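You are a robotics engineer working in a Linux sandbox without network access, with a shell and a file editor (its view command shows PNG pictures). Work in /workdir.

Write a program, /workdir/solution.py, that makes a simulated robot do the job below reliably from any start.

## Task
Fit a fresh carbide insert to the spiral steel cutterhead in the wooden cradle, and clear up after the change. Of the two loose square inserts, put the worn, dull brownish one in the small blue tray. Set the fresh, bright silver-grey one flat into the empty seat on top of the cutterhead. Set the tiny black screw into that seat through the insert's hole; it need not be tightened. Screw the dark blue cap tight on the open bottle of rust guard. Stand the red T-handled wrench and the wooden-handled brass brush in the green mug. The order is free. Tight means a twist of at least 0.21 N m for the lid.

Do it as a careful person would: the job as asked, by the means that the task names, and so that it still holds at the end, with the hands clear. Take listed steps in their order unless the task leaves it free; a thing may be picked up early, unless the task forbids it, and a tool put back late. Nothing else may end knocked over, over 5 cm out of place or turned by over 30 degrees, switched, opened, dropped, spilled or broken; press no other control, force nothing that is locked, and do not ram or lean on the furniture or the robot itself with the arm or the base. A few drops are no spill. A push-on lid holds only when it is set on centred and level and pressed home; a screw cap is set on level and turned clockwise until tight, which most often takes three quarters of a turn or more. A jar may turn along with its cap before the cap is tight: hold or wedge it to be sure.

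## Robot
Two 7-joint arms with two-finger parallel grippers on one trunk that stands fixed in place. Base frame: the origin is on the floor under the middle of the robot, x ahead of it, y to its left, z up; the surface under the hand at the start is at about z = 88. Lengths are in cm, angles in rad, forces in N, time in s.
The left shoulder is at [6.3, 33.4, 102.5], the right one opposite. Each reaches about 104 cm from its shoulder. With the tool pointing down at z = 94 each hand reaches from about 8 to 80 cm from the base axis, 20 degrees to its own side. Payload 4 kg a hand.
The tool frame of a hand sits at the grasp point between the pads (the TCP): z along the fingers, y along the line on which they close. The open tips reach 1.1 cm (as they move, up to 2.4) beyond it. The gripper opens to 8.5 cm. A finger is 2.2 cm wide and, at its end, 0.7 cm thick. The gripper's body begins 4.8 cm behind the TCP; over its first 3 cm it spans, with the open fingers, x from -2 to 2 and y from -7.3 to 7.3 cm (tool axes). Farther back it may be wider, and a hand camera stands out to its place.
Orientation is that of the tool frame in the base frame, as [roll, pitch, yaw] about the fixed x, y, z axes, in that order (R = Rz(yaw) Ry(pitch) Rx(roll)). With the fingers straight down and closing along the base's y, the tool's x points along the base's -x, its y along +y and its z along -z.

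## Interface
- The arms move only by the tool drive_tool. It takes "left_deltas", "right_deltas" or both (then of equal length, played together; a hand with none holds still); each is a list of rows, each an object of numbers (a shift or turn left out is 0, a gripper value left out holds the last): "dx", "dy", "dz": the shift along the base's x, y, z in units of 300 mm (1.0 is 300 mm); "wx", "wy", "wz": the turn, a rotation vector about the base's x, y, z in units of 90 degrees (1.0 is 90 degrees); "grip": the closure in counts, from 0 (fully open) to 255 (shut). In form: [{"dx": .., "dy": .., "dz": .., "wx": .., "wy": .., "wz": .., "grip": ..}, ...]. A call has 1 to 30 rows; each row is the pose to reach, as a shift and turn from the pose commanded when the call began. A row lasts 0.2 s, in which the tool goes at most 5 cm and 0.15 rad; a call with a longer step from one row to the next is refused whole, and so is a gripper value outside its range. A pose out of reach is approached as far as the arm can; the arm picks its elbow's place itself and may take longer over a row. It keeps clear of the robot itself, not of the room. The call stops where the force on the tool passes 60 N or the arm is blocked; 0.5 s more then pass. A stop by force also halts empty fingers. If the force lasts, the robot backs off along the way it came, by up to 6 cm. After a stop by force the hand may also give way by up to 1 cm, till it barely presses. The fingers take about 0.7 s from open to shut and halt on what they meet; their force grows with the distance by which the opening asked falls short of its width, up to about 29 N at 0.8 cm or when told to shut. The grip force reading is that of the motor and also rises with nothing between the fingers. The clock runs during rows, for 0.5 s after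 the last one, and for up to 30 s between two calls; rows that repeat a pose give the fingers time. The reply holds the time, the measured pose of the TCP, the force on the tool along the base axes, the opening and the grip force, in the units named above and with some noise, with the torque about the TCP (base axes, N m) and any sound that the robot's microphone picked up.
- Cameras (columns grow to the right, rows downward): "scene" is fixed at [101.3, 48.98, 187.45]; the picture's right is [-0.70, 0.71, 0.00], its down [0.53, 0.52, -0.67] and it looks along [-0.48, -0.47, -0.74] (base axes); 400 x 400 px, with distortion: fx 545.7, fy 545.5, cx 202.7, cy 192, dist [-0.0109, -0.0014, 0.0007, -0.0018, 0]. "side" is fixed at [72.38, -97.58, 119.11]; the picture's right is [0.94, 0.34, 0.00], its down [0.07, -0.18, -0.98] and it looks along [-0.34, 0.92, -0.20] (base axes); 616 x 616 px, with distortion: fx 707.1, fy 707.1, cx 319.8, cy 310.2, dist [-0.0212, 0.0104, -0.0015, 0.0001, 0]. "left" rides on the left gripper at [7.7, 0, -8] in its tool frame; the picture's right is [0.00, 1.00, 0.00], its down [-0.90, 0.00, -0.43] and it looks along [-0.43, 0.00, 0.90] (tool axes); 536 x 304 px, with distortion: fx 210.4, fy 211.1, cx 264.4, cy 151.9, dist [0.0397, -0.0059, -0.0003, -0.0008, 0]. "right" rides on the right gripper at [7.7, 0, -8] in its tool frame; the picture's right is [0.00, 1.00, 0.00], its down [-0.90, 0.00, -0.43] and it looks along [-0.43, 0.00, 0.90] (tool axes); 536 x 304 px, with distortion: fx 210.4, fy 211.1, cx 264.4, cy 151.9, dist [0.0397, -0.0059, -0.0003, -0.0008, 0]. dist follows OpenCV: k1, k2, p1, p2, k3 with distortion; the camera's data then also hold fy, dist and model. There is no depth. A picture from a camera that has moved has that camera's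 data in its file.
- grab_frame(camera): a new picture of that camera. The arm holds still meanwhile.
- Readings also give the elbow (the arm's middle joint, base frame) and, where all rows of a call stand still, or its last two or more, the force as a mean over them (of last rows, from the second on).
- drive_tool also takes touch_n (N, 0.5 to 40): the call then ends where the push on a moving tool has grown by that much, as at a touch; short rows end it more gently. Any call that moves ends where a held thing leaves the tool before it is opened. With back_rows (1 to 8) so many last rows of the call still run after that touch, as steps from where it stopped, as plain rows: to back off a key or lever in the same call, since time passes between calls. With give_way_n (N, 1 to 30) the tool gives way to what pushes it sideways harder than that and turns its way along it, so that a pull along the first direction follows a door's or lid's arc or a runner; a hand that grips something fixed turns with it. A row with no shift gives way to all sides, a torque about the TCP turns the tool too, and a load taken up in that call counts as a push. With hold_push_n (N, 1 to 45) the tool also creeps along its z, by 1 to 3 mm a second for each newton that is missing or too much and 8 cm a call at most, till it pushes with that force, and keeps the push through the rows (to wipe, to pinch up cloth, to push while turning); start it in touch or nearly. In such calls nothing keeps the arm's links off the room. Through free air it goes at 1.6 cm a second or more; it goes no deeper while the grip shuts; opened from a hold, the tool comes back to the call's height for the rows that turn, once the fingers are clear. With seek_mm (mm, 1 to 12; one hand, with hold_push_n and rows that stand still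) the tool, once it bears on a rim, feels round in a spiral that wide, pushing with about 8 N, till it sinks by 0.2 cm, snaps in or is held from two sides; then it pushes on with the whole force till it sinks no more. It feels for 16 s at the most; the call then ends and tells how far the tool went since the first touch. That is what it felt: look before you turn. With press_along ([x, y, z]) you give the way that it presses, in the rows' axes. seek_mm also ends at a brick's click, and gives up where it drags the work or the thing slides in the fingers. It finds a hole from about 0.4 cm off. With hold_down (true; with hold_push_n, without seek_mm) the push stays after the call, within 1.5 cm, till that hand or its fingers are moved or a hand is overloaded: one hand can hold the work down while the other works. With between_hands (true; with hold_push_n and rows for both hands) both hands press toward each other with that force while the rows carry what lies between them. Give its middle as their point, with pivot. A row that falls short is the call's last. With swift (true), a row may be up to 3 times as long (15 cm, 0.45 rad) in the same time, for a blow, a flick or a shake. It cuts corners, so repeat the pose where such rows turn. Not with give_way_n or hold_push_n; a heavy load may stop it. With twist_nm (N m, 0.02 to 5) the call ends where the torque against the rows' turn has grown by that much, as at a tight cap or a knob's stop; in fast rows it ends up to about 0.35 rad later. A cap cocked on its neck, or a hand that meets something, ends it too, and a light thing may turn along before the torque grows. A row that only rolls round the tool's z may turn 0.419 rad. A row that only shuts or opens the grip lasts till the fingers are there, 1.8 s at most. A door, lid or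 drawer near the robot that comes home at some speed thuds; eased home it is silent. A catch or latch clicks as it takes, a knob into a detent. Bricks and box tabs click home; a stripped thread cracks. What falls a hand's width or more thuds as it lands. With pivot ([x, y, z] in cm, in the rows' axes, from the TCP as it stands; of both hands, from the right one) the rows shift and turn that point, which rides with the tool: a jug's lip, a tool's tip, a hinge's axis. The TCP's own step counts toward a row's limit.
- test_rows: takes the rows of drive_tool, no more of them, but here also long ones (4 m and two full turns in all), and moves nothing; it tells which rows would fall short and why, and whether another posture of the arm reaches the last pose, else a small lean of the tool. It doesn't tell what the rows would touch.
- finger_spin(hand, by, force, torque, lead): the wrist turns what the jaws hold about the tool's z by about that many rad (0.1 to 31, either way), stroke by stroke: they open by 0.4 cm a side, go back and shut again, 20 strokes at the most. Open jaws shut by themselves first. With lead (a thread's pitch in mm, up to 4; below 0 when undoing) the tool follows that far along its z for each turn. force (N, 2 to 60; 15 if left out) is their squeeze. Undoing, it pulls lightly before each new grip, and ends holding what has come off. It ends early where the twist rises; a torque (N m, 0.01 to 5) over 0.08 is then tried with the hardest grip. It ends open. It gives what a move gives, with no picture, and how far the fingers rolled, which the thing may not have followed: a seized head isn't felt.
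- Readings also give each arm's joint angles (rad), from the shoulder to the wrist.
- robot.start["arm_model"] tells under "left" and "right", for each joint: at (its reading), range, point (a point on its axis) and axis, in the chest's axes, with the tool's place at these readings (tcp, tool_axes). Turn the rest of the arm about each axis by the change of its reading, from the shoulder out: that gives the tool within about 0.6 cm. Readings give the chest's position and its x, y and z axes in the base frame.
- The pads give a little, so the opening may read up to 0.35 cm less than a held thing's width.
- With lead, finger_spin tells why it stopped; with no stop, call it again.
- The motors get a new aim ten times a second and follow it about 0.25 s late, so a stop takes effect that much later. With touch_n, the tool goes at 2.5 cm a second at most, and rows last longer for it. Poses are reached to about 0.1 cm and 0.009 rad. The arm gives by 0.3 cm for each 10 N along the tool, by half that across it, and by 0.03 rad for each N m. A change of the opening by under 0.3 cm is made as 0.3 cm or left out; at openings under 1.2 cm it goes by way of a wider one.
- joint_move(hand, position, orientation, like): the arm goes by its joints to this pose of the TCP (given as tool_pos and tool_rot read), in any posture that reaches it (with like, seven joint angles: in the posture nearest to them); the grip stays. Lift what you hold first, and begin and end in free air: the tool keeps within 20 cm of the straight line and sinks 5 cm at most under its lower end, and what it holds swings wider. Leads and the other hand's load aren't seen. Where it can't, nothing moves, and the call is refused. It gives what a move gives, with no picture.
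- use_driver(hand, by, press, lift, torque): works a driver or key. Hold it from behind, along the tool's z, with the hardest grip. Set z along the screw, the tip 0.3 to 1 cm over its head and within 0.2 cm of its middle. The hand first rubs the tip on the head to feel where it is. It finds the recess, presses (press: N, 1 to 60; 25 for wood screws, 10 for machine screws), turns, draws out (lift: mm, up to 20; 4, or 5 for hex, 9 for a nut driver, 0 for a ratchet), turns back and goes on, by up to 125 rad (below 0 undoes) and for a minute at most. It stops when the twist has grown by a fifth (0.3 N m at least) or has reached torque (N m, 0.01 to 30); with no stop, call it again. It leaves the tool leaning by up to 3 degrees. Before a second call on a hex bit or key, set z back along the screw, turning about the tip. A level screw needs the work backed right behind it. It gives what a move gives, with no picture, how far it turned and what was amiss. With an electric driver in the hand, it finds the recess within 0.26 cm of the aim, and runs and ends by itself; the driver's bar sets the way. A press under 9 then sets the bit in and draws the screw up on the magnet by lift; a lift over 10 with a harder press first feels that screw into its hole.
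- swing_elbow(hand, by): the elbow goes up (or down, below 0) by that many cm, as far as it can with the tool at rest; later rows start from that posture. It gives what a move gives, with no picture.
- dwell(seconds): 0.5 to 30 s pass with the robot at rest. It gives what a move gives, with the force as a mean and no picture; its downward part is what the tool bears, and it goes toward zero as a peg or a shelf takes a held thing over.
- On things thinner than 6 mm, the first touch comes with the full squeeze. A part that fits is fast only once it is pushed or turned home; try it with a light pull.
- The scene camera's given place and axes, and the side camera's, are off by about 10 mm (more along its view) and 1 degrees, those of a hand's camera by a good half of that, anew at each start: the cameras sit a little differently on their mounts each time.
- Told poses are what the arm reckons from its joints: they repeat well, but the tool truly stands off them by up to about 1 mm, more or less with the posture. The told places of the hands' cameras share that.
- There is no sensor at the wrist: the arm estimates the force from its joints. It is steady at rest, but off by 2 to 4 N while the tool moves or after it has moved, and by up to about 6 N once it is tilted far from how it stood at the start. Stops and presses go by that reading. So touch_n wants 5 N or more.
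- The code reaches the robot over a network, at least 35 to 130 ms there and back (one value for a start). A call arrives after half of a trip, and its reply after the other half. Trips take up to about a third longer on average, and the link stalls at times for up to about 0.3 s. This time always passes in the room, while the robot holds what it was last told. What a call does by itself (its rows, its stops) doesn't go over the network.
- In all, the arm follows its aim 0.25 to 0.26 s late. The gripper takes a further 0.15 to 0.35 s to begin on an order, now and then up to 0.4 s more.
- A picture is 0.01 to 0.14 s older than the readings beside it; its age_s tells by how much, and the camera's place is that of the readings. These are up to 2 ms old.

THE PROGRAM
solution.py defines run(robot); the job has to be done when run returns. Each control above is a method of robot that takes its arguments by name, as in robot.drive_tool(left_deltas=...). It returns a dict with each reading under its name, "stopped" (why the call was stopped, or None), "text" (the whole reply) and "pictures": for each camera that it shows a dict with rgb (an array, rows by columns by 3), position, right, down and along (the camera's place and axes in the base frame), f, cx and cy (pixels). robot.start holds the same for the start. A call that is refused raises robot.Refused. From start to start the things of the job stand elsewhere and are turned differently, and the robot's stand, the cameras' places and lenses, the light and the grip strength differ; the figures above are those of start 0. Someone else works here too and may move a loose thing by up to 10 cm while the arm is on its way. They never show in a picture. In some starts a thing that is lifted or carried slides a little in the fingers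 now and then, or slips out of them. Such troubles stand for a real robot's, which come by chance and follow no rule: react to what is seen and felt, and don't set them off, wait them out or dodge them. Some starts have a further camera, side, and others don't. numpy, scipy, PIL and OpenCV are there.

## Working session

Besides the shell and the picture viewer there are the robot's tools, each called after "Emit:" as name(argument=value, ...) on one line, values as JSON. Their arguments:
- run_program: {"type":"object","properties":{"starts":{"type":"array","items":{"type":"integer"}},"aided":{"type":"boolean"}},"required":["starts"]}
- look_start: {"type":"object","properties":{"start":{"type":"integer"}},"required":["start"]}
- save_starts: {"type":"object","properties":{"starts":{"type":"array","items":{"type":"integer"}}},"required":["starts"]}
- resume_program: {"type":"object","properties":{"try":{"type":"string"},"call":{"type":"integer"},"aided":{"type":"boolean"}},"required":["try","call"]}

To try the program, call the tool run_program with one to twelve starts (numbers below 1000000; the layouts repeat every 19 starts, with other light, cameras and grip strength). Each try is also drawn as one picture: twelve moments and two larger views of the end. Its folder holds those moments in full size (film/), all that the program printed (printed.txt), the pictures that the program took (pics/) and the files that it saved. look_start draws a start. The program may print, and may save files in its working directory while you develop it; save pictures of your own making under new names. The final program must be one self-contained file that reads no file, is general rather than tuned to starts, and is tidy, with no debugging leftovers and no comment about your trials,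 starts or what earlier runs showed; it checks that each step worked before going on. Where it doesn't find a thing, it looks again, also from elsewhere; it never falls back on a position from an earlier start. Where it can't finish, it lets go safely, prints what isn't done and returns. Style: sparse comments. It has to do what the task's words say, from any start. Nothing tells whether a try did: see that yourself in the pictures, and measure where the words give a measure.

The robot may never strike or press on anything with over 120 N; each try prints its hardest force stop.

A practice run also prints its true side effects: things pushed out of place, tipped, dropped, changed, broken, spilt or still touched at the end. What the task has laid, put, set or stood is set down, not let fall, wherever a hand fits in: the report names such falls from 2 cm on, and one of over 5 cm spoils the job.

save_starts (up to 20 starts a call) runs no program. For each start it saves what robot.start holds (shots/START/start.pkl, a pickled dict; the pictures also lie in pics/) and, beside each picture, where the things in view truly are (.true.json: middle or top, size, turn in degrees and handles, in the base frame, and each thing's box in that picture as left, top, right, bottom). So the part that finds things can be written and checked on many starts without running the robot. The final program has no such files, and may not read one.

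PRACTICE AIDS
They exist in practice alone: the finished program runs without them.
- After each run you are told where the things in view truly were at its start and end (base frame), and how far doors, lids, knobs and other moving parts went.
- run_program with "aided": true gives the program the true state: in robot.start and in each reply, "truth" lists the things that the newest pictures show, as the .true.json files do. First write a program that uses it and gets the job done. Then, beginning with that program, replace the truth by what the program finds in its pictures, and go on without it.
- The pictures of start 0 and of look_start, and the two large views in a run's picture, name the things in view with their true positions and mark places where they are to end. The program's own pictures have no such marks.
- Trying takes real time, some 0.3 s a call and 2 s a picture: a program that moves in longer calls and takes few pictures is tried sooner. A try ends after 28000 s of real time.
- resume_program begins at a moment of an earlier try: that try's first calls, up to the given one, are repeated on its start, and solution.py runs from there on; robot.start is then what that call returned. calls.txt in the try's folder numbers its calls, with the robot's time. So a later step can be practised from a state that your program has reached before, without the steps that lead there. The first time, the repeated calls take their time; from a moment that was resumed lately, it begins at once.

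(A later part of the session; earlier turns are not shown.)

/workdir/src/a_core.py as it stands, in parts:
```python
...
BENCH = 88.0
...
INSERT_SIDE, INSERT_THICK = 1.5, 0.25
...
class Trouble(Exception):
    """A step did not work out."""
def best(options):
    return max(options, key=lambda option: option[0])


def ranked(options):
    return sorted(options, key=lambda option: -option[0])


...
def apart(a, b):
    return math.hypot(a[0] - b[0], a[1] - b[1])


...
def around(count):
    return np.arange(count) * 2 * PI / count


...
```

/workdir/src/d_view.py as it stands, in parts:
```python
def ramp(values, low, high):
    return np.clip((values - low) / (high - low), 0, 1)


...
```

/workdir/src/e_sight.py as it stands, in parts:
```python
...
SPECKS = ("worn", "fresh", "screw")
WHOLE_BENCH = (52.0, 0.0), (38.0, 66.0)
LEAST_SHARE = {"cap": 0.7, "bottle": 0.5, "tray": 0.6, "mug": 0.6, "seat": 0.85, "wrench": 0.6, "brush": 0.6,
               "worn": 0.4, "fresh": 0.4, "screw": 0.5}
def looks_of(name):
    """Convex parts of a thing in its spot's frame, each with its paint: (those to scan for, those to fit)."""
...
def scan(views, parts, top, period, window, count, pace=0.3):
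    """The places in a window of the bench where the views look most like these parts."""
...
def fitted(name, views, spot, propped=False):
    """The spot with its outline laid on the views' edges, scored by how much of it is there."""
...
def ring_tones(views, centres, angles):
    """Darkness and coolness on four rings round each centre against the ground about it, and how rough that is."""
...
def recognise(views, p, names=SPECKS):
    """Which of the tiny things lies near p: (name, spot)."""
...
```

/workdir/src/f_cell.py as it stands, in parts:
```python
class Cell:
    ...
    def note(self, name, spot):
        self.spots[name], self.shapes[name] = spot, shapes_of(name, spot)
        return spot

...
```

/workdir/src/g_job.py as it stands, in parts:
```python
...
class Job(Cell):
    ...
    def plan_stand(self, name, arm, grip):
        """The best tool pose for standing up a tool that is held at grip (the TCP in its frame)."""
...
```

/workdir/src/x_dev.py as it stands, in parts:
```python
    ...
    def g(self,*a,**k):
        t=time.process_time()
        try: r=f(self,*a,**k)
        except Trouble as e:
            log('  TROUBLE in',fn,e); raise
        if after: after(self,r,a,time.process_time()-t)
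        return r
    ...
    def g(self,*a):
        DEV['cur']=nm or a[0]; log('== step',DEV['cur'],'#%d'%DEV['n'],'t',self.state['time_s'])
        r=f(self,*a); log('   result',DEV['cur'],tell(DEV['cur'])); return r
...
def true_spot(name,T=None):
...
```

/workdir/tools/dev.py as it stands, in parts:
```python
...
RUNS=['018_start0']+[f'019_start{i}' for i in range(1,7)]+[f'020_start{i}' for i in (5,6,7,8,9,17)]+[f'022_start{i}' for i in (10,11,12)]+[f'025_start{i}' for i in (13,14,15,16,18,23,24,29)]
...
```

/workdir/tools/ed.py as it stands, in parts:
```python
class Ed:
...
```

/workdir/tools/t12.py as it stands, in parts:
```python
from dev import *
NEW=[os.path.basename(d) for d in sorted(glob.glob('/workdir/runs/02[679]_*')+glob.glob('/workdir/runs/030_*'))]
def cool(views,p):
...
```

```bash
cd /workdir && cat src/g_job.py
```

```text
Plan = namedtuple("Plan", "score arm pose width direct name spot")
TIPS_DOWN = BENCH + 2.38
OPENINGS = {"worn": 2.3, "fresh": 2.3, "screw": 1.9, "cap": 4.6}
RELEASES = {"worn": 2.3, "fresh": 1.9, "screw": 1.5, "cap": 5.0, "wrench": 1.4, "brush": 4.5}


def rod_grasps(name, spot):
    """Ways to grip a lying tool: (TCP pose, opening, whether it can be stood up from there)."""
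    frame, level = frame_of(spot), frame_of(spot._replace(roll=0.0))[1]

    def grasp(point, R, width, thick, aside=0.0, depth=0.8):
        point, R = moved(np.array(point), frame) + level[:, 1] * aside, level @ R
        corners = np.array([(x, y, fingertip(thick) - 0.4) for x in (-0.7, 0.7) for y in (-1, 1)]) * [1, width / 2 + 0.7, 1] @ R.T
        limits = (UP, point[2] - BENCH - 0.2), (level[:, 2], depth)
        advance = min(((corners @ up).min() - 0.4 + room) / -(R[:, 2] @ up) for up, room in limits)
        return (point + R[:, 2] * advance, R), width

    def swung(roll, tilt, flip):
        return turn([roll, 0, 0]) @ turn([0, tilt, 0]) @ attitude(flip)

    for flip in (0, PI):
        if name == "wrench":
            for (x, tilt), roll in product(((7.6, 0.68), (7.85, 0.56)), (0, 0.15, -0.15)):
                yield *grasp((x, 0, 0), swung(roll, tilt, flip), 2.0, 0.55), True
            for x, tilt in product((7.0, 4.0), (0, -0.3, -0.6)):
                yield *grasp((x, 0, (x - 11) * SHAFT_SLOPE), swung(0, tilt, flip), 2.0, 0.55), False
            for y, roll in product((-2.4, 2.4), (0, 0.35, -0.35, 0.65, -0.65)):
                yield *grasp((11, y, 0), swung(roll, 0, flip + PI / 2), 3.6, 2.0), False
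            continue
        thick = 1.1 + 0.7 * abs(math.sin(spot.roll))
        for x, tilt, roll in product((14.0, 17.5, 11.5, 9.0), (0.65, 0.45, 0.25, 0.0, -0.4), (0, 0.22, -0.22)):
            yield *grasp((x, 0, 0), swung(roll, tilt, flip), thick + 1.2, thick), x > 11 and tilt >= 0
        for tilt, roll in product((0.0, 0.4, -0.4), (0.36, -0.36)):
            if thick > 1.5:
                yield *grasp((3.8, 1.3, 0), swung(roll, tilt, flip), 2.4, 1.2, depth=1.1), False
            else:
                for x in (9.0, 12.0, 16.0):
                    yield *grasp((x, 0, 0), swung(roll, tilt, flip), 4.0, thick, -2.6 * roll), False


def aligned(grasp):
    """The brush's frame in the hand once the pads have turned its flat sides to them and centred it."""
    p, R = grasp
    R = R @ turn([wrap(math.atan2(R[1, 2], R[1, 1]), PI / 2), 0, 0])
    return p * [1, 0, 1], R


class Job(Cell):
    """The steps of the job."""

    def __init__(self, robot):
        super().__init__(robot)
        self.misses = []

    def goal_poses(self, name):
        """Tool poses at which a small thing can be set into its place."""
        if name == "worn":
            tray = self.find("tray")
            return [(at_height(tray.p, TIPS_DOWN + 0.3), attitude(tray.yaw + a)) for a in around(8)]
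        if name == "cap":
            return [(self.find("bottle").p + UP * 2, attitude(a)) for a in around(8)]
        seat = self.find("seat")
        return [(seat.p + UP * 2.6, attitude(seat.yaw + a)) for a in (PI / 2, -PI / 2)]

    def goal_pose(self, name, arm):
        skip = {"worn": "tray", "cap": "bottle"}.get(name, "seat"), name
        return best((arm.ease([pose, raised(pose, 4)], OPENINGS[name], skip=skip), pose) for pose in self.goal_poses(name))

    def plan_small(self, name, spot):
        plans, width = [], OPENINGS[name]
        for arm in self.arms:
            there = self.goal_pose(name, arm)[0]
            if name == "cap":
                there = min(there, self.holds(arm.other)[0][0])
            for yaw, lean in product(spot.yaw + around(4 if name in ("worn", "fresh") else 16), (0, 0.22, -0.22, 0.42, -0.42)):
                R = attitude(yaw, lean)
                corner = R @ [-0.6 * np.sign(lean), 0, TIPS_DOWN - BENCH - 0.5]
                pose = at_height(spot.p, BENCH + 0.5) - corner, R
                here = arm.ease([pose, backed(pose, 3), raised(backed(pose, 3), 2.5)], width, skip=(name,))
                direct = there > -1 and not lean
                score = here + 0.5 * min(there, 1.1) if direct else min(here, 0.6) - 0.3 - 0.3 * abs(lean) - (there < -1)
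                plans.append(Plan(score, arm, pose, width, direct, name, spot._replace(yaw=yaw)))
        return best(plans)

    def holds(self, arm, company=False):
        """Poses for a hand round the bottle, each with its ease, the best first."""
        bottle = self.find("bottle")
        poses = [(at_height(bottle.p, BENCH + high), attitude(yaw, PI / 2 - slant))
                 for yaw in around(24) for high, slant in ((7.5, 0.25), (7.0, 0.42))]
        return ranked((arm.ease([pose, backed(pose, 6), backed(pose, 11)], WIDE, NOTHING, ("bottle", "cap"), 3.0, company), pose)
                      for pose in poses)

    def stand_frame(self, name, facing):
        """Where to stand a tool for a hand that points along facing: (room on the way down, frame)."""
        floor, ahead = at_height(self.find("mug").p, BENCH + MUG_FLOOR + 0.2), heading(facing)
        upright = np.array([UP, np.cross(-ahead, UP), -ahead]).T
        if name == "wrench":
            return 1.0, (floor - ahead * 3.0 + upright[:, 1] * 0.8, turn(np.cross(UP, ahead) * 0.54) @ upright)
        section = RODS[name][RODS[name][:, 0] < 1.0]
        feet = (floor - upright @ section[:, :3].mean(0) * [1, 1, 0] + heading(around(18)) * np.arange(0.3, 2.2, 0.3)[:, None, None]).reshape(-1, 1, 1, 3)
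        passing = feet + np.outer(np.arange(0, 12, 0.6), UP)[:, None] + section[:, :3] @ upright.T
        rooms = (self.distance(passing, only=("mug", "wrench")) - section[:, 3]).min((1, 2))
        return rooms.max(), (feet[rooms.argmax(), 0, 0], upright)

    def plan_stand(self, name, arm, grip):
        """The best tool pose for standing up a tool that is held at grip (the TCP in its frame)."""
        options = []
        for facing in around(24):
            pose = compose((self.find("mug").p - UP * 8.6, np.array([UP, np.cross(UP, heading(facing)), -heading(facing)]).T), grip)
            if name == "brush" and min(arm.chain.comfort(pose), arm.chain.comfort(raised(pose, 12))) < 0:
                continue
            room, frame = self.stand_frame(name, facing)
            pose = compose(frame, grip)
            poses = [raised(pose, by) for by in (0, 4, 8, 12)] + [backed(pose, by) for by in (1.5, 3, 7)]
            ease = arm.ease(poses, RELEASES[name], skip=(name,), want=0.25 if name == "wrench" else 1.5)
            options.append((ease - 1.5 * max(0.0, 0.7 - room), pose))
        return best(options or [(-9.0, None)])

    def plan_rod(self, name, spot):
        plans = []
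        for arm, (pose, width, direct) in product(self.arms, rod_grasps(name, spot)):
            ease = arm.ease([pose, backed(pose, 3), raised(backed(pose, 3), 3)], width, skip=(name,), want=1.0)
            doubt = 0.7 * sum(norm(pose[0] - miss) < 1.5 for miss in self.misses)
            plans.append(Plan(ease - doubt, arm, pose, width, direct, name, spot))
        plans = ranked(plans)
        options = [plans[0]._replace(score=plans[0].score - 1.5, direct=False)]
        for plan in [plan for plan in plans if plan.direct and plan.score > 0]:
            if plan.score <= best(options).score:
                break
            grip = compose(invert(frame_of(spot)), plan.pose)
            options.append(plan._replace(score=min(plan.score, self.plan_stand(name, plan.arm, grip)[0])))
            if options[-1].score > 0.8:
                break
        return best(options)

    def plan(self, name, spot):
        return (self.plan_rod if name in RODS else self.plan_small)(name, spot)

    def approach(self, name):
        """Bring a hand close over a thing, looking again as it comes; returns the plan to grip it."""
        for _ in range(6):
            plan = self.plan(name, self.find(name))
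            if plan.score < -2.2:
                break
            arm = plan.arm
            grip = compose(invert(frame_of(plan.spot)), plan.pose)
            arm.other.park()
            arm.grip(plan.width)
            arm.go(raised(backed(plan.pose, 3), 2.5))
            for high in (3.0, 1.8):
                seen = self.sight(name, arm)
                if seen is None or apart(seen.p, plan.spot.p) > 1.2:
                    break
                seen = seen._replace(yaw=plan.spot.yaw + wrap(seen.yaw - plan.spot.yaw, SYMMETRY[name]))
                if abs(seen.yaw - plan.spot.yaw) > 0.3:
                    break
                plan = plan._replace(spot=seen, pose=compose(frame_of(seen), grip))
                if high < 2:
                    return plan
                arm.line(backed(plan.pose, 2.0), 1.5)
            arm.line(raised(arm.pose, 3))
        raise Trouble(f"no way to get at the {name}")

    def squeeze_lightly(self, arm, size, ask, least, **options):
        """Close on a tiny part with little force: a hard grip shoots it out."""
        floor = arm.pose[0][2]
        for _ in range(7):
            arm.grip(size + 0.4, 4, **options)
            arm.grip(ask, 4, **options)
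            if least < arm.squeeze < 12 or arm.pose[0][2] > floor + 0.17:
                return
            ask += 0.02 if arm.squeeze >= 12 else -0.02

    def take(self, name):
        """Grip a thing and lift it a little; returns the arm that holds it."""
        plan = self.approach(name)
        arm, pose = plan.arm, plan.pose
        if name in ("worn", "fresh"):
            arm.settle(raised(pose, 0.5))
            arm.feel(-UP * 1.2)
            self.squeeze_lightly(arm, INSERT_SIDE - 0.05, INSERT_SIDE - 0.08, 3.0, hold_push_n=5)
        elif name == "screw":
            arm.settle(raised(pose, 0.28))
            self.squeeze_lightly(arm, SCREW_WIDE, SCREW_WIDE - 0.1, 0.8)
        else:
            pose = raised(pose, 0.25 if name == "cap" else 0.1)
            if not arm.feel(pose[0] - arm.pose[0], 0.3, 8.0):
                arm.settle(pose, 0.1)
            if norm(arm.pose[0] - pose[0]) < 0.6:
                arm.grip(0.0)
            if not 0.25 < arm.opening < plan.width - 0.4:
                self.misses.append(pose[0])
                raise Trouble(f"the fingers do not get round the {name}")
        arm.held = plan
        arm.grasp = compose(invert((at_height(pose[0], arm.pose[0][2]), pose[1])), frame_of(plan.spot))
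        if name == "brush":
            arm.grasp = aligned(arm.grasp)
        del self.spots[name], self.shapes[name]
        arm.line(raised(backed(pose, 1.5), 1.5), 0.5)
        self.check_load(arm)
        if name not in RODS:
            self.measure_load(arm)
        return arm

    def let_go(self, arm, width=None):
        arm.grip(width or RELEASES[arm.held.name], 3)
        arm.held = None
        return spot_at(compose(arm.pose, arm.grasp))

    def lay_down(self, arm, spot):
        """Set the held thing on the bench as it lay before."""
        held = arm.held
        pose = compose(frame_of(spot), invert(arm.grasp))
        arm.go(raised(pose, 2.0))
        arm.line(raised(pose, 0.6), 0.7)
        arm.feel(-UP * 1.0)
        self.let_go(arm, held.width)
        arm.line(raised(backed(pose, 3), 2), 1.0)
        self.note(held.name, spot)

    def relay_spot(self, arm):
        """A bare place within this arm's reach from which the held thing can be taken to its goal."""
        held, grip = arm.held, invert(arm.grasp)
        body = RODS.get(held.name, np.array([[0, 0, 0.5, 2.0]]))
        high, roll = min(RESTS.get(held.name, [(TOPS[held.name], 0.0)]), key=lambda rest: abs(wrap(rest[1] - held.spot.roll)))
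        options = []
        for x, y, yaw in product(range(30, 72, 3), range(-45, 46, 3), around(8) if held.name in RODS else [held.spot.yaw]):
            spot = Spot(np.array([x, y, BENCH + high]), yaw, roll=roll)
            balls = placed(body, frame_of(spot))
            room = (self.distance(balls[:, :3]) - balls[:, 3]).min()
            if room > 1.2:
                ease = arm.ease([compose(frame_of(spot), grip)], held.width)
                if ease > 0.3:
                    options.append((min(room, 3.5) - 0.04 * apart(spot.p, held.spot.p), spot))
        for _, spot in ranked(options):
            plan = self.plan(held.name, spot)
            if plan.direct and plan.score > 0.5:
                return spot
        raise Trouble(f"no place to hand the {held.name} on")

    def fetch(self, name):
        """Take a thing in a grip that can bring it to its goal, by way of the bench if need be."""
        for _ in range(3):
            arm = self.take(name)
            if arm.held.direct:
                return arm
            self.lay_down(arm, self.relay_spot(arm))
        raise Trouble(f"no grip brings the {name} to its place")

    def hover(self, arm, target, high):
        """Carry the held thing over its goal and see the goal there."""
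        name = arm.held.name
        for _ in range(4):
            before, (ease, pose) = self.find(target), self.goal_pose(name, arm)
            if ease < -1:
                break
            arm.go(raised(pose, high))
            seen = self.sight(target, arm)
            if seen and apart(seen.p, before.p) < 1.5:
                return pose[0] + seen.p - before.p, turn(UP * wrap(seen.yaw - before.yaw, SYMMETRY[target])) @ pose[1]
        raise Trouble(f"no way to bring the {name} to the {target}")

    def discard_worn(self):
        arm = self.fetch("worn")
        pose = self.hover(arm, "tray", 4.0)
        self.check_load(arm)
        arm.line(raised(pose, 0.7), 1.0)
        arm.feel(-UP * 1.4)
        spot = self.let_go(arm)
        arm.line(raised(pose, 3.0), 1.0)
        self.confirm("worn", arm, spot, 0.6)

    def fill_seat(self, name):
        arm = self.fetch(name)
        pose = self.hover(arm, "seat", 3.5)
        arm.line((pose[0] + UP * 3.5 - heading(self.find("seat").yaw) * 8, pose[1]), 1.5)
        self.measure_load(arm)
        arm.line(raised(pose, 3.5), 1.5)
        arm.line(raised(pose, 1.6), 1.0)
        seat = self.sight("seat", arm) or self.find("seat")
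        self.check_load(arm)
        aim = seat.p + heading(seat.yaw) * (0.11 if name == "fresh" else 0.04) - pose[1][:, 0] * arm.grasp[0][0]
        above = at_height(aim, pose[0][2] + 0.55), pose[1]
        for _ in range(4):
            arm.settle(above, 0.05)
            arm.feel(-UP * 1.2, force=5.0)
            if apart(arm.pose[0], aim) < 0.09:
                break
        self.let_go(arm)
        arm.line(raised(pose, 2.0), 0.7)
        self.confirm(name, arm, seat._replace(p=seat.p + UP * TOPS[name]), 0.2)

    def steady_bottle(self, holder):
        """Close the free hand round the bottle, watched by the hand that hovers over it."""
        holder.grip(WIDE)
        for _ in range(4):
            before, poses = self.find("bottle"), [pose for ease, pose in self.holds(holder, True)[:10] if ease > -0.5]
            if not poses:
                break
            pose = next((pose for pose in poses if holder.can_go(backed(pose, 11))), poses[0])
            holder.go(backed(pose, 11))
            seen = self.sight("bottle", holder.other)
            if seen and apart(seen.p, before.p) < 1.0:
                pose = pose[0] + seen.p - before.p, pose[1]
                holder.line(pose, 1.5)
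                for width in (BOTTLE_WIDE + 0.5, 0.0):
                    holder.grip(width)
                if abs(holder.opening - BOTTLE_WIDE) < 0.8:
                    return pose
                holder.grip(WIDE)
                holder.line(backed(pose, 11), 1.5)
            self.hover(holder.other, "bottle", 7.0)
        raise Trouble("no way to hold the bottle")

    def set_cap_on(self, arm, pose):
        """Lower the cap from this pose over the neck, feeling round where it catches on the rim; returns the neck's top."""
        for again in (False, True):
            if again:
                arm.line(pose, 1.5)
            neck = (self.sight("bottle", arm) or self.find("bottle")).p
            self.check_load(arm)
            arm.settle((neck - pose[1][:, 0] * arm.grasp[0][0] + UP * 3.2, pose[1]), 0.08)
            arm.feel(-UP * 2.5, 0.15)
            if compose(arm.pose, arm.grasp)[0][2] > neck[2] + 1.0:
                arm.play([arm.pose] * 2, hold_push_n=8, seek_mm=4)
            if compose(arm.pose, arm.grasp)[0][2] < neck[2] + 1.0:
                break
        return neck

    def screw_on(self, arm, grip):
        """Turn the cap till it is tight; one that jams early is cocked and is undone again. Returns whether it worked."""
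        rolled = 0.0
        for _ in range(5):
            reply = self.call("finger_spin", hand=arm.side, by=8.0, force=25, torque=0.35, lead=3.0)
            rolled += abs(reply["fingers rolled"])
            if "twist" in reply["text"]:
                if rolled > 2.8:
                    return True
                self.call("finger_spin", hand=arm.side, by=-rolled - 2.0, force=40, lead=-3.0)
                rolled = 0.0
            arm.grip(OPENINGS["cap"])
            arm.settle(grip, 0.1)
        return False

    def close_bottle(self):
        arm = self.fetch("cap")
        self.hover(arm, "bottle", 7.0)
        hold, pose = self.steady_bottle(arm.other), arm.pose
        neck = self.set_cap_on(arm, pose)
        tight = self.screw_on(arm, (neck + UP * 1.65, pose[1]))
        self.let_go(arm)
        arm.line(raised(arm.pose, 6), 1.5)
        arm.other.grip(WIDE)
        arm.other.line(backed(hold, 11), 1.5)
        self.confirm("cap", arm, Spot(neck + UP * 0.35), 0.4)
        if not tight:
            raise Trouble("the cap is not tight")

    def stand(self, name):
        arm = self.fetch(name)
        for _ in range(4):
            grasp, before = arm.grasp, self.find("mug")
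            ease, pose = self.plan_stand(name, arm, invert(grasp))
            if ease < -0.3:
                break
            inward = unit(at_height(compose(pose, grasp)[1][:, 0], 0)) * (0.9 if name == "wrench" else 0.0)
            arm.go((pose[0] + inward + UP * 12, pose[1]))
            self.look_at(before.p + UP * 3, 28, arm.other, axis=pose[1][:, 1])
            seen = self.sight("mug", arm.other)
            self.check_load(arm)
            self.measure_load(arm, [arm.other.look()])
            if seen is None or apart(seen.p, before.p) > 1.0 or norm(arm.grasp[0] - grasp[0]) > 0.8:
                continue
            pose = pose[0] + seen.p - before.p - pose[1] @ (arm.grasp[0] - grasp[0]), pose[1]
            arm.line((pose[0] + inward + UP * 11.5, pose[1]), 1.0)
            if not arm.feel(-UP * 9.5, 0.45):
                arm.line(raised(pose, 1.2), 0.5)
                arm.feel(-UP * 2.4, force=12.0 if name == "wrench" else 6.0)
                self.let_go(arm)
                arm.line(backed(pose, 7), 1.0)
                return self.confirm_standing(name, arm)
            arm.line((pose[0] + inward + UP * 12, pose[1]), 1.5)
        raise Trouble(f"no way to stand the {name} in the mug")

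    def recover(self):
        """Get the hands into free air and set down what is still held."""
        for arm in self.arms:
            if not arm.held and arm.pose[0][2] < BENCH + 22:
                arm.grip(WIDE if arm.opening > 4.5 else max(arm.opening, 2.3))
                arm.play(sweep(arm.pose, backed(arm.pose, 11 if arm.opening > 6 else 5), 1.5))
        for arm in self.arms:
            for fresh_place in (False, True):
                if arm.held:
                    with suppress(Trouble):
                        arm.other.park()
                        self.lay_down(arm, self.relay_spot(arm) if fresh_place else arm.held.spot)
            if arm.held:
                arm.feel(UP * (BENCH - arm.pose[0][2]), 0.5)
                self.lose(arm.held.name, frame_of(self.let_go(arm)))
                arm.play(sweep(arm.pose, backed(arm.pose, 5), 1.5))

    def attempt(self, name, step):
        """Try a step till it works; returns whether it did."""
        for _ in range(5):
            try:
                step()
                return True
            except Trouble as trouble:
                print(trouble)
            with suppress(Trouble):
                self.recover()
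            try:
                self.find(name)
            except Trouble as trouble:
                print(trouble)
                break
        return False

    def work(self):
        """Do the job; returns the things that are not in their places."""
        steps = {"cap": self.close_bottle, "worn": self.discard_worn,
                 **{name: partial(self.fill_seat, name) for name in ("fresh", "screw")},
                 **{name: partial(self.stand, name) for name in RODS}}
        with suppress(Trouble):
            for arm in self.arms:
                arm.reset()
            self.survey(TOPS)
        left = []
        for name, step in steps.items():
            if name == "screw" and "fresh" in left or not self.attempt(name, step):
                left.append(name)
        for arm in self.arms:
            with suppress(Trouble):
                arm.park()
        return left


def run(robot):
    left = Job(robot).work()
    print(f"not done: {', '.join(left)}" if left else "all done")
```

```bash
cd /workdir && cat src/e_sight.py
```

```text
TOPS = {"cap": CAP_TALL, "bottle": BOTTLE_TALL, "tray": TRAY_TALL, "mug": MUG_TALL, "seat": SEAT_HIGH,
        "worn": INSERT_THICK, "fresh": INSERT_THICK, "screw": SCREW_TALL, "wrench": 0.97, "brush": 0.9}
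SPECKS = ("worn", "fresh", "screw")
WHOLE_BENCH = (52.0, 0.0), (38.0, 66.0)
LEAST_SHARE = {"cap": 0.7, "bottle": 0.5, "tray": 0.6, "mug": 0.6, "seat": 0.85, "wrench": 0.6, "brush": 0.6,
               "worn": 0.4, "fresh": 0.4, "screw": 0.5}


def looks_of(name):
    """Convex parts of a thing in its spot's frame, each with its paint: (those to scan for, those to fit)."""
    if name == "cap":
        body = drum(CAP_WIDE / 2 - 0.04, 0.1 - CAP_TALL, 0)
        return [("navy", body), ("black", body)], [("black", body), ("tone", disc(CAP_WIDE / 2 - 0.04))]
    if name == "bottle":
        body, shoulder = ("black", drum(BOTTLE_WIDE / 2, -BOTTLE_TALL, -5.9)), disc(BOTTLE_WIDE / 2, -5.9)
        return ([body, ("navy", shoulder)],
                [body, ("navy", np.vstack([shoulder, disc(2.3, -4.0), disc(1.17)])), ("dark", disc(1.02))])
    if name == "tray":
        parts = [("blue", brick((-4.1, 4.1), (-2.85, 2.85), (0.2 - TRAY_TALL, 0), 0.4))]
        return parts, parts
    if name == "mug":
        wall = np.vstack([disc(MUG_WIDE / 2 + 0.1, -0.3), disc(MUG_WIDE / 2 - 0.1, 0.3 - MUG_TALL)])
        return [("green", wall)], [("tone", wall), ("light", disc(MUG_WIDE / 2))]
    if name == "wrench":
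        shaft = drum(0.26, -9.85, -1)[:, ::-1] @ turn([0, SHAFT_SLOPE, 0])
        parts = [("red", drum(0.97, -3.9, 3.9)[:, [0, 2, 1]] + [11, 0, 0]), ("dark", shaft + [11, 0, 0])]
        return parts, parts
    if name == "brush":
        head, handle = (brick(xs, (-0.55, 0.55), (-0.8, 0.8), 0.3) for xs in ((0, 7.3), (6.7, 20)))
        bristles = brick((0.5, 7), (0.55, 2.0), (-0.6, 0.6))
        return [("tan", np.vstack([head, handle])), ("brass", bristles)], [("tan", handle), ("tan", np.vstack([head, bristles]))]
    if name in SPECKS:
        head = [("dark", np.vstack([disc(SCREW_WIDE / 2 - 0.08), disc(0.2, -0.35)]))]
        plate = [("tone", brick((-0.75, 0.75), (-0.75, 0.75), (0, 0))), ("tone", disc(0.48))]
        return [("edgy", disc(0.8))], head if name == "screw" else plate
    helix = turn(UP * HELIX).T
    heads = [("dark", moved(disc(0.45, 3.2), (np.array([0, 1.98 * k, -2.975]), turn([0, 0.226 * k, 0]))) @ helix)
             for k in (-3, -2, -1, 1, 2, 3)]
    return [("steel", brick((-3, 3), (-7.3, 7.3), (-3.0, -2.0)) @ helix)] + heads[:5], heads


def lying(parts, spot):
    """Parts pitched and rolled as in a spot."""
    return [(paint, corners @ frame_of(spot._replace(yaw=0.0))[1].T) for paint, corners in parts]


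def bench_grid(window, pace):
    return np.stack(np.meshgrid(*(np.arange(c - h, c + h, pace) for c, h in zip(*window)), [0.0], indexing="ij"), -1)[:, :, 0]


def overhead(views, paint, points):
    """The sum of a paint at these points over the views, and how many of them see each point."""
    total = count = np.zeros(points.shape[:2], np.float32)
    for view in views:
        pixels = view.project(points)
        seen = sample(view.free, pixels)
        total, count = total + seen * sample(view.paints[paint], pixels), count + seen
    return total, count


def stencil(corners, pace):
    """A kernel for the mean over a part's footprint less the mean just round it."""
    reach = int((np.abs(corners[:, :2]).max() + 2) / pace)
    fine = np.zeros((8 * reach + 4,) * 2, np.float32)
    cv2.fillConvexPoly(fine, cv2.convexHull(np.round(4 * (corners[:, 1::-1] / pace + reach) + 1.5).astype(np.int32)), 1)
    inside = cv2.resize(fine, None, fx=0.25, fy=0.25, interpolation=cv2.INTER_AREA)
    band = cv2.GaussianBlur(inside, (0, 0), min(0.7 / pace, 0.3 * math.sqrt(inside.sum()))) * (1 - inside)
    return inside / inside.sum() - band / band.sum()


def scan(views, parts, top, period, window, count, pace=0.3):
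    """The places in a window of the bench where the views look most like these parts."""
    border = max(np.linalg.norm(corners[:, :2], axis=1).max() for _, corners in parts) + 1.5
    grid, layers = bench_grid((window[0], np.add(window[1], border)), pace), []
    for paint, corners in parts:
        low, high = corners[:, 2].min(), corners[:, 2].max()
        total, seen = overhead(views, paint, grid + UP * (top + (min(low + 1.5, (low + high) / 2))))
        layers.append((total / np.maximum(seen, 1), corners))
    yaws = np.arange(0, period, PI / 30)
    scores = np.array([np.prod([
        np.maximum(cv2.filter2D(layer, -1, stencil(corners @ turn(UP * yaw).T, pace), borderType=cv2.BORDER_CONSTANT), 0.02)
        for layer, corners in layers], axis=0) for yaw in yaws]) ** (1 / len(layers))
    merit, spots = np.where((np.abs(grid[..., :2] - window[0]) <= window[1]).all(-1), scores.max(0), -9), []
    for _ in range(count):
        at = np.unravel_index(merit.argmax(), merit.shape)
        spots.append(Spot(grid[at] + UP * top, yaws[scores[:, at[0], at[1]].argmax()], float(merit[at])))
        merit[np.linalg.norm(grid - grid[at], axis=-1) < 1.6] = -9
    return spots


def fitted(name, views, spot, propped=False):
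    """The spot with its outline laid on the views' edges, scored by how much of it is there."""
    reaches = (4, 3, 2, 1.5) if name in ("seat", *SPECKS) else (8, 5, 3, 2, 1.5)
    slack = (1.5, 1.5, 0, 0, 0, 0 if name in ("cap", "bottle", "mug", "screw") else 0.2)
    if propped:
        slack, reaches = (1.5, 1.5, 2.0, 0.3, 0.2, 0.2), (16, 12, *reaches)
    (p, R), share = snap(views, lying(looks_of(name)[1], spot), (spot.p, turn(UP * spot.yaw)), slack, reaches)
    return spot_at((p, R @ frame_of(spot._replace(yaw=0.0))[1]), share)


def handle_yaw(views, mug):
    """Where the mug's handle stands out; the spot's own yaw if the views do not tell."""
    views = [view.without([drum(MUG_WIDE / 2 + 0.2, -MUG_TALL, 0) + mug.p]) for view in views]
    yaws, arc = mug.yaw + around(60), np.linspace(-1.2, 1.2, 11)
    points = mug.p + heading(yaws)[:, None] * (4.6 + 2.5 * np.cos(arc))[:, None] + UP * (2.4 * np.sin(arc) - 4.0)[:, None]
    total, seen = overhead(views, "green", points)
    merit = gaussian_filter1d(total.sum(1) / (seen.sum(1) + 3), 1.0, mode="wrap")
    return yaws[merit.argmax()] if merit.max() > 0.25 else mug.yaw


def ring_tones(views, centres, angles):
    """Darkness and coolness on four rings round each centre against the ground about it, and how rough that is."""
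    radii = np.array([0.1, 0.4, 0.62, 0.88, 1.35])
    points = centres[:, None] + (radii[:, None, None] * heading(angles)).reshape(-1, 3)
    tones, rough, total = 0.0, 1.0, 1.0
    for view in views:
        if not sample(view.free, view.project(centres.mean(0)[None, None])):
            continue
        pixels = view.project(points)
        free, tone = (sample(image, pixels).reshape(len(centres), len(radii), len(angles), -1)
                      for image in (view.free, view.paints["tone"]))
        outer, clear = tone[:, -1], free[:, -1] > 0.99
        ground = (outer * clear).sum(1) / (clear.sum(1) + 1e-6)
        steps = np.linalg.norm((outer - np.roll(outer, 1, 1)) * clear * np.roll(clear, 1, 1) * [1, 2], axis=-1).mean(1)
        steps += 0.5 * ramp(np.linalg.norm((ground - [0.2, 0]) * [0.3, 1], axis=-1), 0.2, 0.5)
        weight = ramp(free.mean((1, 2, 3)), 0.6, 0.95) / (np.median(steps) + 0.02) ** 2
        tones = tones + weight[:, None, None, None] * (tone - ground[:, None, None]) * (free > 0.99)
        rough, total = rough + weight * steps, total + weight
    total = total * np.ones(len(centres))
    return tones * np.ones((len(centres), len(radii), len(angles), 2)) / total[:, None, None, None], rough / total


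def examine(name, views, p):
    """The best place near p for a tiny thing, scored from 0 to 1 by how much it looks like one."""
    centres, angles = bench_grid((p[:2], (0.66, 0.66)), 0.06).reshape(-1, 3) + UP * (BENCH + TOPS[name]), around(24)
    tones, rough = ring_tones(views, centres, angles)
    rings = tones.mean(2)
    dark, face = rings[..., 0].T, (rings[:, 2] - rings[:, 3]) * [1, 2]
    rim, edge = dark[1] - (dark[0] + dark[2]) / 2, np.linalg.norm(face, axis=1)
    at = np.argmax(dark[0] + dark[1] - dark[2] if name == "screw" else rim + edge)
    plain = ramp(rough[at], 0.09, 0.04)
    if name == "screw":
        blot = ramp(dark[0, at], 0.5, 0.85) * ramp(dark[1, at], 0.2, 0.4) * ramp(edge[at], 0.45, 0.3)
        return Spot(centres[at], 0.0, plain * blot * ramp(abs(dark[3, at]), 0.3, 0.15))
    corners = tones[at, 3] @ (face[at] * [1, 2]) @ np.exp(4j * angles)
    cool = rings[at, 2, 1]
    kind = ramp(cool, 0.1, 0.19) if name == "fresh" else ramp(cool, 0.2, 0.11) * ramp(dark[1, at], 0.1, 0.2)
    even = ramp(np.abs(tones[at, 2, :, 0] - dark[2, at]).mean(), 0.3, 0.18)
    return Spot(centres[at], np.angle(corners) / 4 + PI / 4, plain * even * kind * ramp(rim[at] + edge[at], 0.08, 0.2))


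def recognise(views, p, names=SPECKS):
    """Which of the tiny things lies near p: (name, spot)."""
    guesses = [(name, examine(name, views, p)) for name in names]
    spots = [(name, guess.score, fitted(name, views, guess)) for name, guess in guesses if guess.score > 0.2]
    options = [(merit * spot.score, name, spot) for name, merit, spot in spots if spot.score > 0.62]
    merit, name, spot = best(options or [(0.0, None, Spot(p))])
    return name, spot._replace(score=merit)


def sightings(name, views, window, count, props=(0.0,)):
    """The places in a window of the bench where the views show a thing, flat or propped this high, with their merits."""
    if name in SPECKS:
        guesses = scan(views, looks_of(name)[0], BENCH + INSERT_THICK, 1e-6, window, 3 * count)
        return [(spot.score, spot) for kind, spot in (recognise(views, guess.p) for guess in guesses)
                if kind == name and spot.score > LEAST_SHARE[name]]
    found, period = [], {"seat": PI, "mug": 1e-6}.get(name, SYMMETRY[name])
    for prop in props:
        for high, roll in RESTS.get(name, [(TOPS[name], 0.0)]):
            parts = lying(looks_of(name)[0], Spot(np.zeros(3), roll=roll))
            for guess in scan(views, parts, BENCH + high + prop, period, window, count):
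                spot = fitted(name, views, guess._replace(yaw=wrap(guess.yaw, period), roll=roll), prop > 0)
                sunk = prop and min(z - radius for *_, z, radius in placed(RODS[name], frame_of(spot))) < BENCH - 0.4
                if spot.score > LEAST_SHARE[name] and not sunk:
                    found.append((guess.score * (spot.score - 0.08 * (prop > 0)) ** 2, spot))
        if any(spot.score > 0.82 for _, spot in found):
            break
    return found


def screw_seated(view, screw):
    """Whether the dark screw fills the insert's hole and stands out of it."""
    (p, _), share = snap([view], [("dark", drum(0.47, -0.52, 0))], frame_of(screw), (1.5, 1.5, 0, 0, 0, 0), (4, 3, 2, 1.5))
    head, face = (np.median(sample(view.paints["dark"], view.project(ring[None] + p)))
                  for ring in (disc(0.2, -0.22), disc(0.65, -0.52)))
    return share > 0.55 and apart(p, screw.p) < 0.2 and 2 * head - face > 1.7


def bodies_of(name, frame, margin=0.3):
    """Convex bodies that cover a thing."""
    return [moved(np.vstack(shells(np.c_[corners, np.full(len(corners), margin)])), frame)
            for _, corners in looks_of(name)[1]]


def carve(views, known, pace=0.5):
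    """Distance to all that stands on the bench and is not of its wood in any view, known shapes aside."""
    grid = bench_grid(WHOLE_BENCH, pace)
    layers = [overhead(views, "wood", grid + UP * (BENCH + 0.7 + pace * level)) for level in range(7)]
    solid = np.logical_and.accumulate([(seen > 0.9) & (wood < 0.3 + 0.05 * seen) for wood, seen in layers])
    solid &= np.min([shape(grid + UP * BENCH) for shape in known], axis=0) > 1.5
    solid = np.array([cv2.morphologyEx(layer.astype(np.uint8), cv2.MORPH_OPEN, np.ones((3, 3))) for layer in solid])
    field = distance_transform_edt(np.pad(solid, ((0, 30), (0, 0), (0, 0))) == 0) * pace - pace / 2
    origin = grid[0, 0] + UP * (BENCH + 0.7)

    def distance(points):
        cells = np.moveaxis((points - origin)[..., [2, 0, 1]] / pace, -1, 0).reshape(3, -1)
        return map_coordinates(field, cells, order=1, mode="nearest").reshape(points.shape[:-1])
    return distance


def standing(name, views, mug):
    """The likeliest frame of a tool that stands in the mug, and how much of its upper part is seen there."""
    feet, heads = ((heading(around(count)) * np.array(radii)[:, None, None]).reshape(-1, 3)
                   for count, radii in ((18, (0.8, 2.0, 3.1)), (30, (0.5, 1.3, 2.1, 2.9, 3.7, 4.5))))
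    along = (heads + UP * 10 - feet[:, None]).reshape(-1, 3)
    across = np.cross(UP, along) + [1e-6, 0, 0]
    frames = np.stack([axis / np.linalg.norm(axis, axis=1, keepdims=True) for axis in (along, across, np.cross(along, across))], -1)
    feet = np.repeat(feet, len(heads), 0) + at_height(mug.p, BENCH + MUG_FLOOR + 0.2)
    marks = RODS[name][RODS[name][:, 0] > 10.5]
    marks = (marks[:, None, :3] + 0.55 * marks[:, None, 3:] * np.vstack([np.eye(3), -np.eye(3)])).reshape(-1, 3)
    total, seen = overhead(views, "red" if name == "wrench" else "tan", feet[:, None] + marks @ frames.transpose(0, 2, 1))
    merit = total.sum(1) / np.maximum(seen.sum(1), 1.5 * len(marks))
    at = merit.argmax()
    return (feet[at], frames[at]), merit[at]
```

```bash
cd /workdir/tools && sed -i 's/02\[679\]_/02[67]_/' t12.py && (time python t12.py 1) 2>&1 | tail -8; (time python t12.py 0) 2>&1 | tail -8
```

```text
44 share [0.648 0.654 0.704 0.774 0.864 0.877] err [0.271 0.273 0.36  0.546] yaw [0.877 1.079 1.361 1.364]
[0.779 0.033 0.   ] [0.992 0.413 0.22 ]

real	0m30.013s
user	0m29.699s
sys	0m0.621s
cool worn [0.07 0.07 0.07 0.08 0.09 0.09] fresh [0.18 0.18 0.19 0.2  0.2  0.2 ] diff [0.11 0.12 0.14 0.14]
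merit [0.47 0.51 0.63 0.67 0.72 0.76] [0.51 0.83 0.86 0.88 0.9  0.94]

real	0m25.659s
user	0m25.511s
sys	0m0.255s
```

```bash
cd /workdir/tools && cat ed.py && cat lg.sh build.sh && cat ../src/z_exp.py && cat > e31.py <<'EOF'
from ed import *
R=Ed('f_cell.py')
R('''        spot = recognise(views, known.p, [name])[1] if name in SPECKS else fitted(name, views, known)
        if spot.score > LEAST_SHARE[name] and apart(spot.p, known.p) < 1.2:
            return self.note(name, spot)
''','''        options = [(fitted(name, views, known), 0.8 if name in SPECKS else LEAST_SHARE[name])]
        if name in SPECKS:
            options.insert(0, (recognise(views, known.p, [name])[1], LEAST_SHARE[name]))
        for spot, least in options:
            if spot.score > least and apart(spot.p, known.p) < 1.2:
                return self.note(name, spot)
''')
R=Ed('g_job.py')
R('''            options.append(plan._replace(score=min(plan.score, self.plan_stand(name, plan.arm, grip)[0])))
            if options[-1].score > 0.8:
                break
''','''            score = min(plan.score, self.plan_stand(name, plan.arm, grip)[0])
            if score > -0.15:
                options.append(plan._replace(score=score))
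            if score > 0.8:
                break
''')
R('''        for _, spot in ranked(options):
            plan = self.plan(held.name, spot)
            if plan.direct and plan.score > 0.5:
                return spot
        raise Trouble(f"no place to hand the {held.name} on")
''','''        tried = [(-0.15, held.spot)]
        for _, spot in ranked(options):
            if all(apart(spot.p, other.p) > 5 or spot.yaw != other.yaw for _, other in tried[1:]):
                plan = self.plan(held.name, spot)
                tried.append((plan.score if plan.direct else -9.0, spot))
                if tried[-1][0] > 0.5 or len(tried) > 100:
                    break
        spot = best(tried)[1]
        if spot is held.spot:
            raise Trouble(f"no place to hand the {held.name} on")
        return spot
''')
R=Ed('e_sight.py')
R('ramp(cool, 0.1, 0.19) if','ramp(cool, 0.07, 0.17) if')
R('''        return [(spot.score, spot) for kind, spot in (recognise(views, guess.p) for guess in guesses)
                if kind == name and spot.score > LEAST_SHARE[name]]
''','''        found = [(kind, spot) for kind, spot in (recognise(views, guess.p) for guess in guesses) if spot.score > LEAST_SHARE[name]]
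        inserts = ranked((ring_tones(views, spot.p[None], around(24))[0][0, 2, :, 1].mean(), spot) for kind, spot in found if kind != "screw")
        if name != "screw" and len(inserts) == 2 and inserts[0][0] > inserts[1][0] + 0.07:
            found = zip(("fresh", "worn"), (spot for _, spot in inserts))
        return [(spot.score, spot) for kind, spot in found if kind == name]
''')
EOF
python e31.py && cat > t13.py <<'EOF'
from dev import *
NEW=[os.path.basename(d) for d in sorted(glob.glob('/workdir/runs/02[67]_*')+glob.glob('/workdir/runs/030_*'))]
E=[]
for r in RUNS+NEW:
    V,T=(load if r in NEW else loadc)(r); S=V[:12]
    guesses = scan(S, looks_of('worn')[0], BENCH + INSERT_THICK, 1e-6, WHOLE_BENCH, 36)
    F=[recognise(S,g.p) for g in guesses]; row=[]
    for k,s in F:
        if k and s.score>0.15:
            t=true_spot(k,V[11].truth)
            if apart(t.p,s.p)>1: print(r,'false',k,round(s.score,2),s.p)
            else: row.append(k)
    if len(set(row))<3: print(r,row)
EOF
time python t13.py
```

```text
class Ed:
    def __init__(s,f): s.f='/workdir/src/'+f; s.s=open(s.f).read()
    def __call__(s,a,b):
        assert s.s.count(a)==1,(a,s.s.count(a)); s.s=s.s.replace(a,b); open(s.f,'w').write(s.s)
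    def between(s,a,b,t):
        i=s.s.index(a); j=s.s.index(b,i) if b else len(s.s); s.s=s.s[:i]+t+s.s[j:]; open(s.f,'w').write(s.s)
#!/bin/bash
# lg.sh RUN : short logs
for d in /workdir/runs/$1*; do echo "## $(basename $d)"; grep -E "${2:-TROUBLE|moved|REFUSED|route merit|Error|finger_spin|relay|NONE|BIG|reach|^end|passed|blocked|load (wrench|brush)}" $d/log.txt | sed "s/'centre': //; s/'foot_top_z'/z/; s/'//g; s/stopped: the twist at the wrist rose to the torque asked for/tight/" | cut -c1-${3:-150}; done
#!/bin/bash
# build.sh [overlay files...]
cd /workdir; cat src/[a-w]_*.py "$@" > solution.py; python3 -m py_compile solution.py && wc -l solution.py
# ---- experiment: let the tools fall during the carry
DROPS={'wrench':3,'brush':3}
_play=Arm.play
def play(self,poses,width=None,**o):
    import inspect
    if self.held and DROPS.get(self.held.name) and inspect.stack()[1].function=='go' and len(poses)>8:
        DROPS[self.held.name]-=1
        k=int(RNG.integers(2,min(10,len(poses)-3)))
        p0,R0=self.pose
        rows=[dict(zip(("dx","dy","dz","wx","wy","wz"),np.r_[(p-p0)/30,turn_vector(R@R0.T)/(PI/2)].tolist())) for p,R in poses[:k+3]]
        for r in rows[k-1:]: r['grip']=255*(1-(self.opening+0.7)/WIDE)
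        self.cell.call('drive_tool',**{self.side+'_deltas':rows})
        _play(self,[self.pose],0.0)
        log('  DROP',self.held.name,'row',k,self.pose[0])
        return 'the held thing left the tool'
    return _play(self,poses,width,**o)
Arm.play=play
def work(self):
    global RNG
    RNG=np.random.default_rng(int(abs(self.state['left_tool_pos'][0]*1000+self.state['right_tool_pos'][1]*77)))
    for arm in self.arms: arm.reset()
    self.survey(TOPS)
    left=[]
    for name in ('wrench','brush'):
        fails=0
        while fails<3:
            n=DROPS[name]
            try:
                self.stand(name); break
            except Trouble as t:
                fails+=DROPS[name]==n
                log('  caught',t); self.recover()
        else: left.append(name)
    for arm in self.arms: arm.park()
    return left
Job.work=work
018_start0 false worn 0.3 [22.119 65.051 88.25 ]
018_start0 false worn 0.52 [64.968 23.38  88.25 ]
019_start1 false worn 0.21 [64.955 28.39  88.25 ]
019_start1 false worn 0.18 [60.855 28.375 88.25 ]
019_start2 false worn 0.27 [ 52.965 -60.595  88.25 ]
019_start2 false worn 0.31 [61.177 38.37  88.25 ]
019_start2 false worn 0.6 [65.004 38.433 88.25 ]
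019_start3 false worn 0.19 [60.837 23.361 88.25 ]
019_start4 false worn 0.26 [60.083 33.465 88.25 ]
019_start5 false worn 0.21 [60.96  18.499 88.25 ]
020_start9 false worn 0.28 [65.696 62.075 88.25 ]
022_start10 false worn 0.21 [60.054 28.299 88.25 ]
022_start11 false worn 0.37 [ 80.986 -11.026  88.25 ]
022_start11 false worn 0.33 [59.973 33.455 88.25 ]
025_start13 false worn 0.4 [65.809 62.669 88.25 ]
025_start13 false worn 0.23 [62.519 61.898 88.25 ]
025_start14 false screw 0.27 [51.488 60.779 88.77 ]
025_start14 false worn 0.26 [61.282 23.44  88.25 ]
025_start15 false worn 0.21 [ 64.941 -17.351  88.25 ]
025_start15 false worn 0.2 [65.068 28.479 88.25 ]
025_start15 false worn 0.32 [22.114 66.793 88.25 ]
025_start16 false worn 0.42 [65.037 23.47  88.25 ]
025_start18 false worn 0.22 [64.909 28.303 88.25 ]
025_start18 false screw 0.32 [ 47.247 -56.156  88.77 ]
025_start18 ['worn', 'fresh']
025_start23 false worn 0.2 [55.894 33.332 88.25 ]
025_start23 false worn 0.28 [59.929 33.356 88.25 ]
025_start24 false worn 0.24 [60.841 18.352 88.25 ]
025_start24 false worn 0.23 [60.8   18.313 88.25 ]
025_start24 false worn 0.52 [ 75.701 -37.442  88.25 ]
025_start29 false worn 0.24 [60.044 28.351 88.25 ]
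026_start0 false worn 0.42 [22.126 64.987 88.25 ]
026_start0 false worn 0.62 [64.987 23.411 88.25 ]
027_start1 false worn 0.19 [64.964 28.384 88.25 ]
027_start1 false worn 0.21 [60.834 28.38  88.25 ]
027_start2 false worn 0.3 [ 63.734 -62.715  88.25 ]
027_start2 false worn 0.28 [ 53.145 -60.594  88.25 ]
027_start2 false worn 0.65 [64.987 38.444 88.25 ]
027_start2 false worn 0.41 [61.082 38.395 88.25 ]
027_start3 false worn 0.17 [60.856 23.342 88.25 ]
027_start3 false worn 0.19 [ 76.074 -32.54   88.25 ]
027_start4 false worn 0.2 [60.001 33.457 88.25 ]
030_start20 false worn 0.22 [60.81 28.42 88.25]
030_start20 false worn 0.2 [64.972 28.435 88.25 ]
030_start20 false worn 0.5 [ 76.181 -27.533  88.25 ]
030_start23 false worn 0.2 [55.894 33.332 88.25 ]
030_start23 false worn 0.29 [59.93  33.355 88.25 ]
030_start24 false worn 0.33 [ 48.738 -56.967  88.25 ]
030_start24 false worn 0.22 [60.638 18.359 88.25 ]
030_start24 false worn 0.35 [ 75.737 -37.428  88.25 ]
030_start24 false worn 0.49 [64.862 18.404 88.25 ]
030_start26 false worn 0.24 [64.99  28.521 88.25 ]
030_start27 false worn 0.45 [56.251 23.421 88.25 ]
030_start27 false worn 0.35 [46.395 65.019 88.25 ]
030_start27 false worn 0.33 [55.471 61.652 88.25 ]
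030_start28 false screw 0.15 [66.655 64.707 88.77 ]
real	1m10.259s
user	1m10.310s
sys	0m0.459s
```

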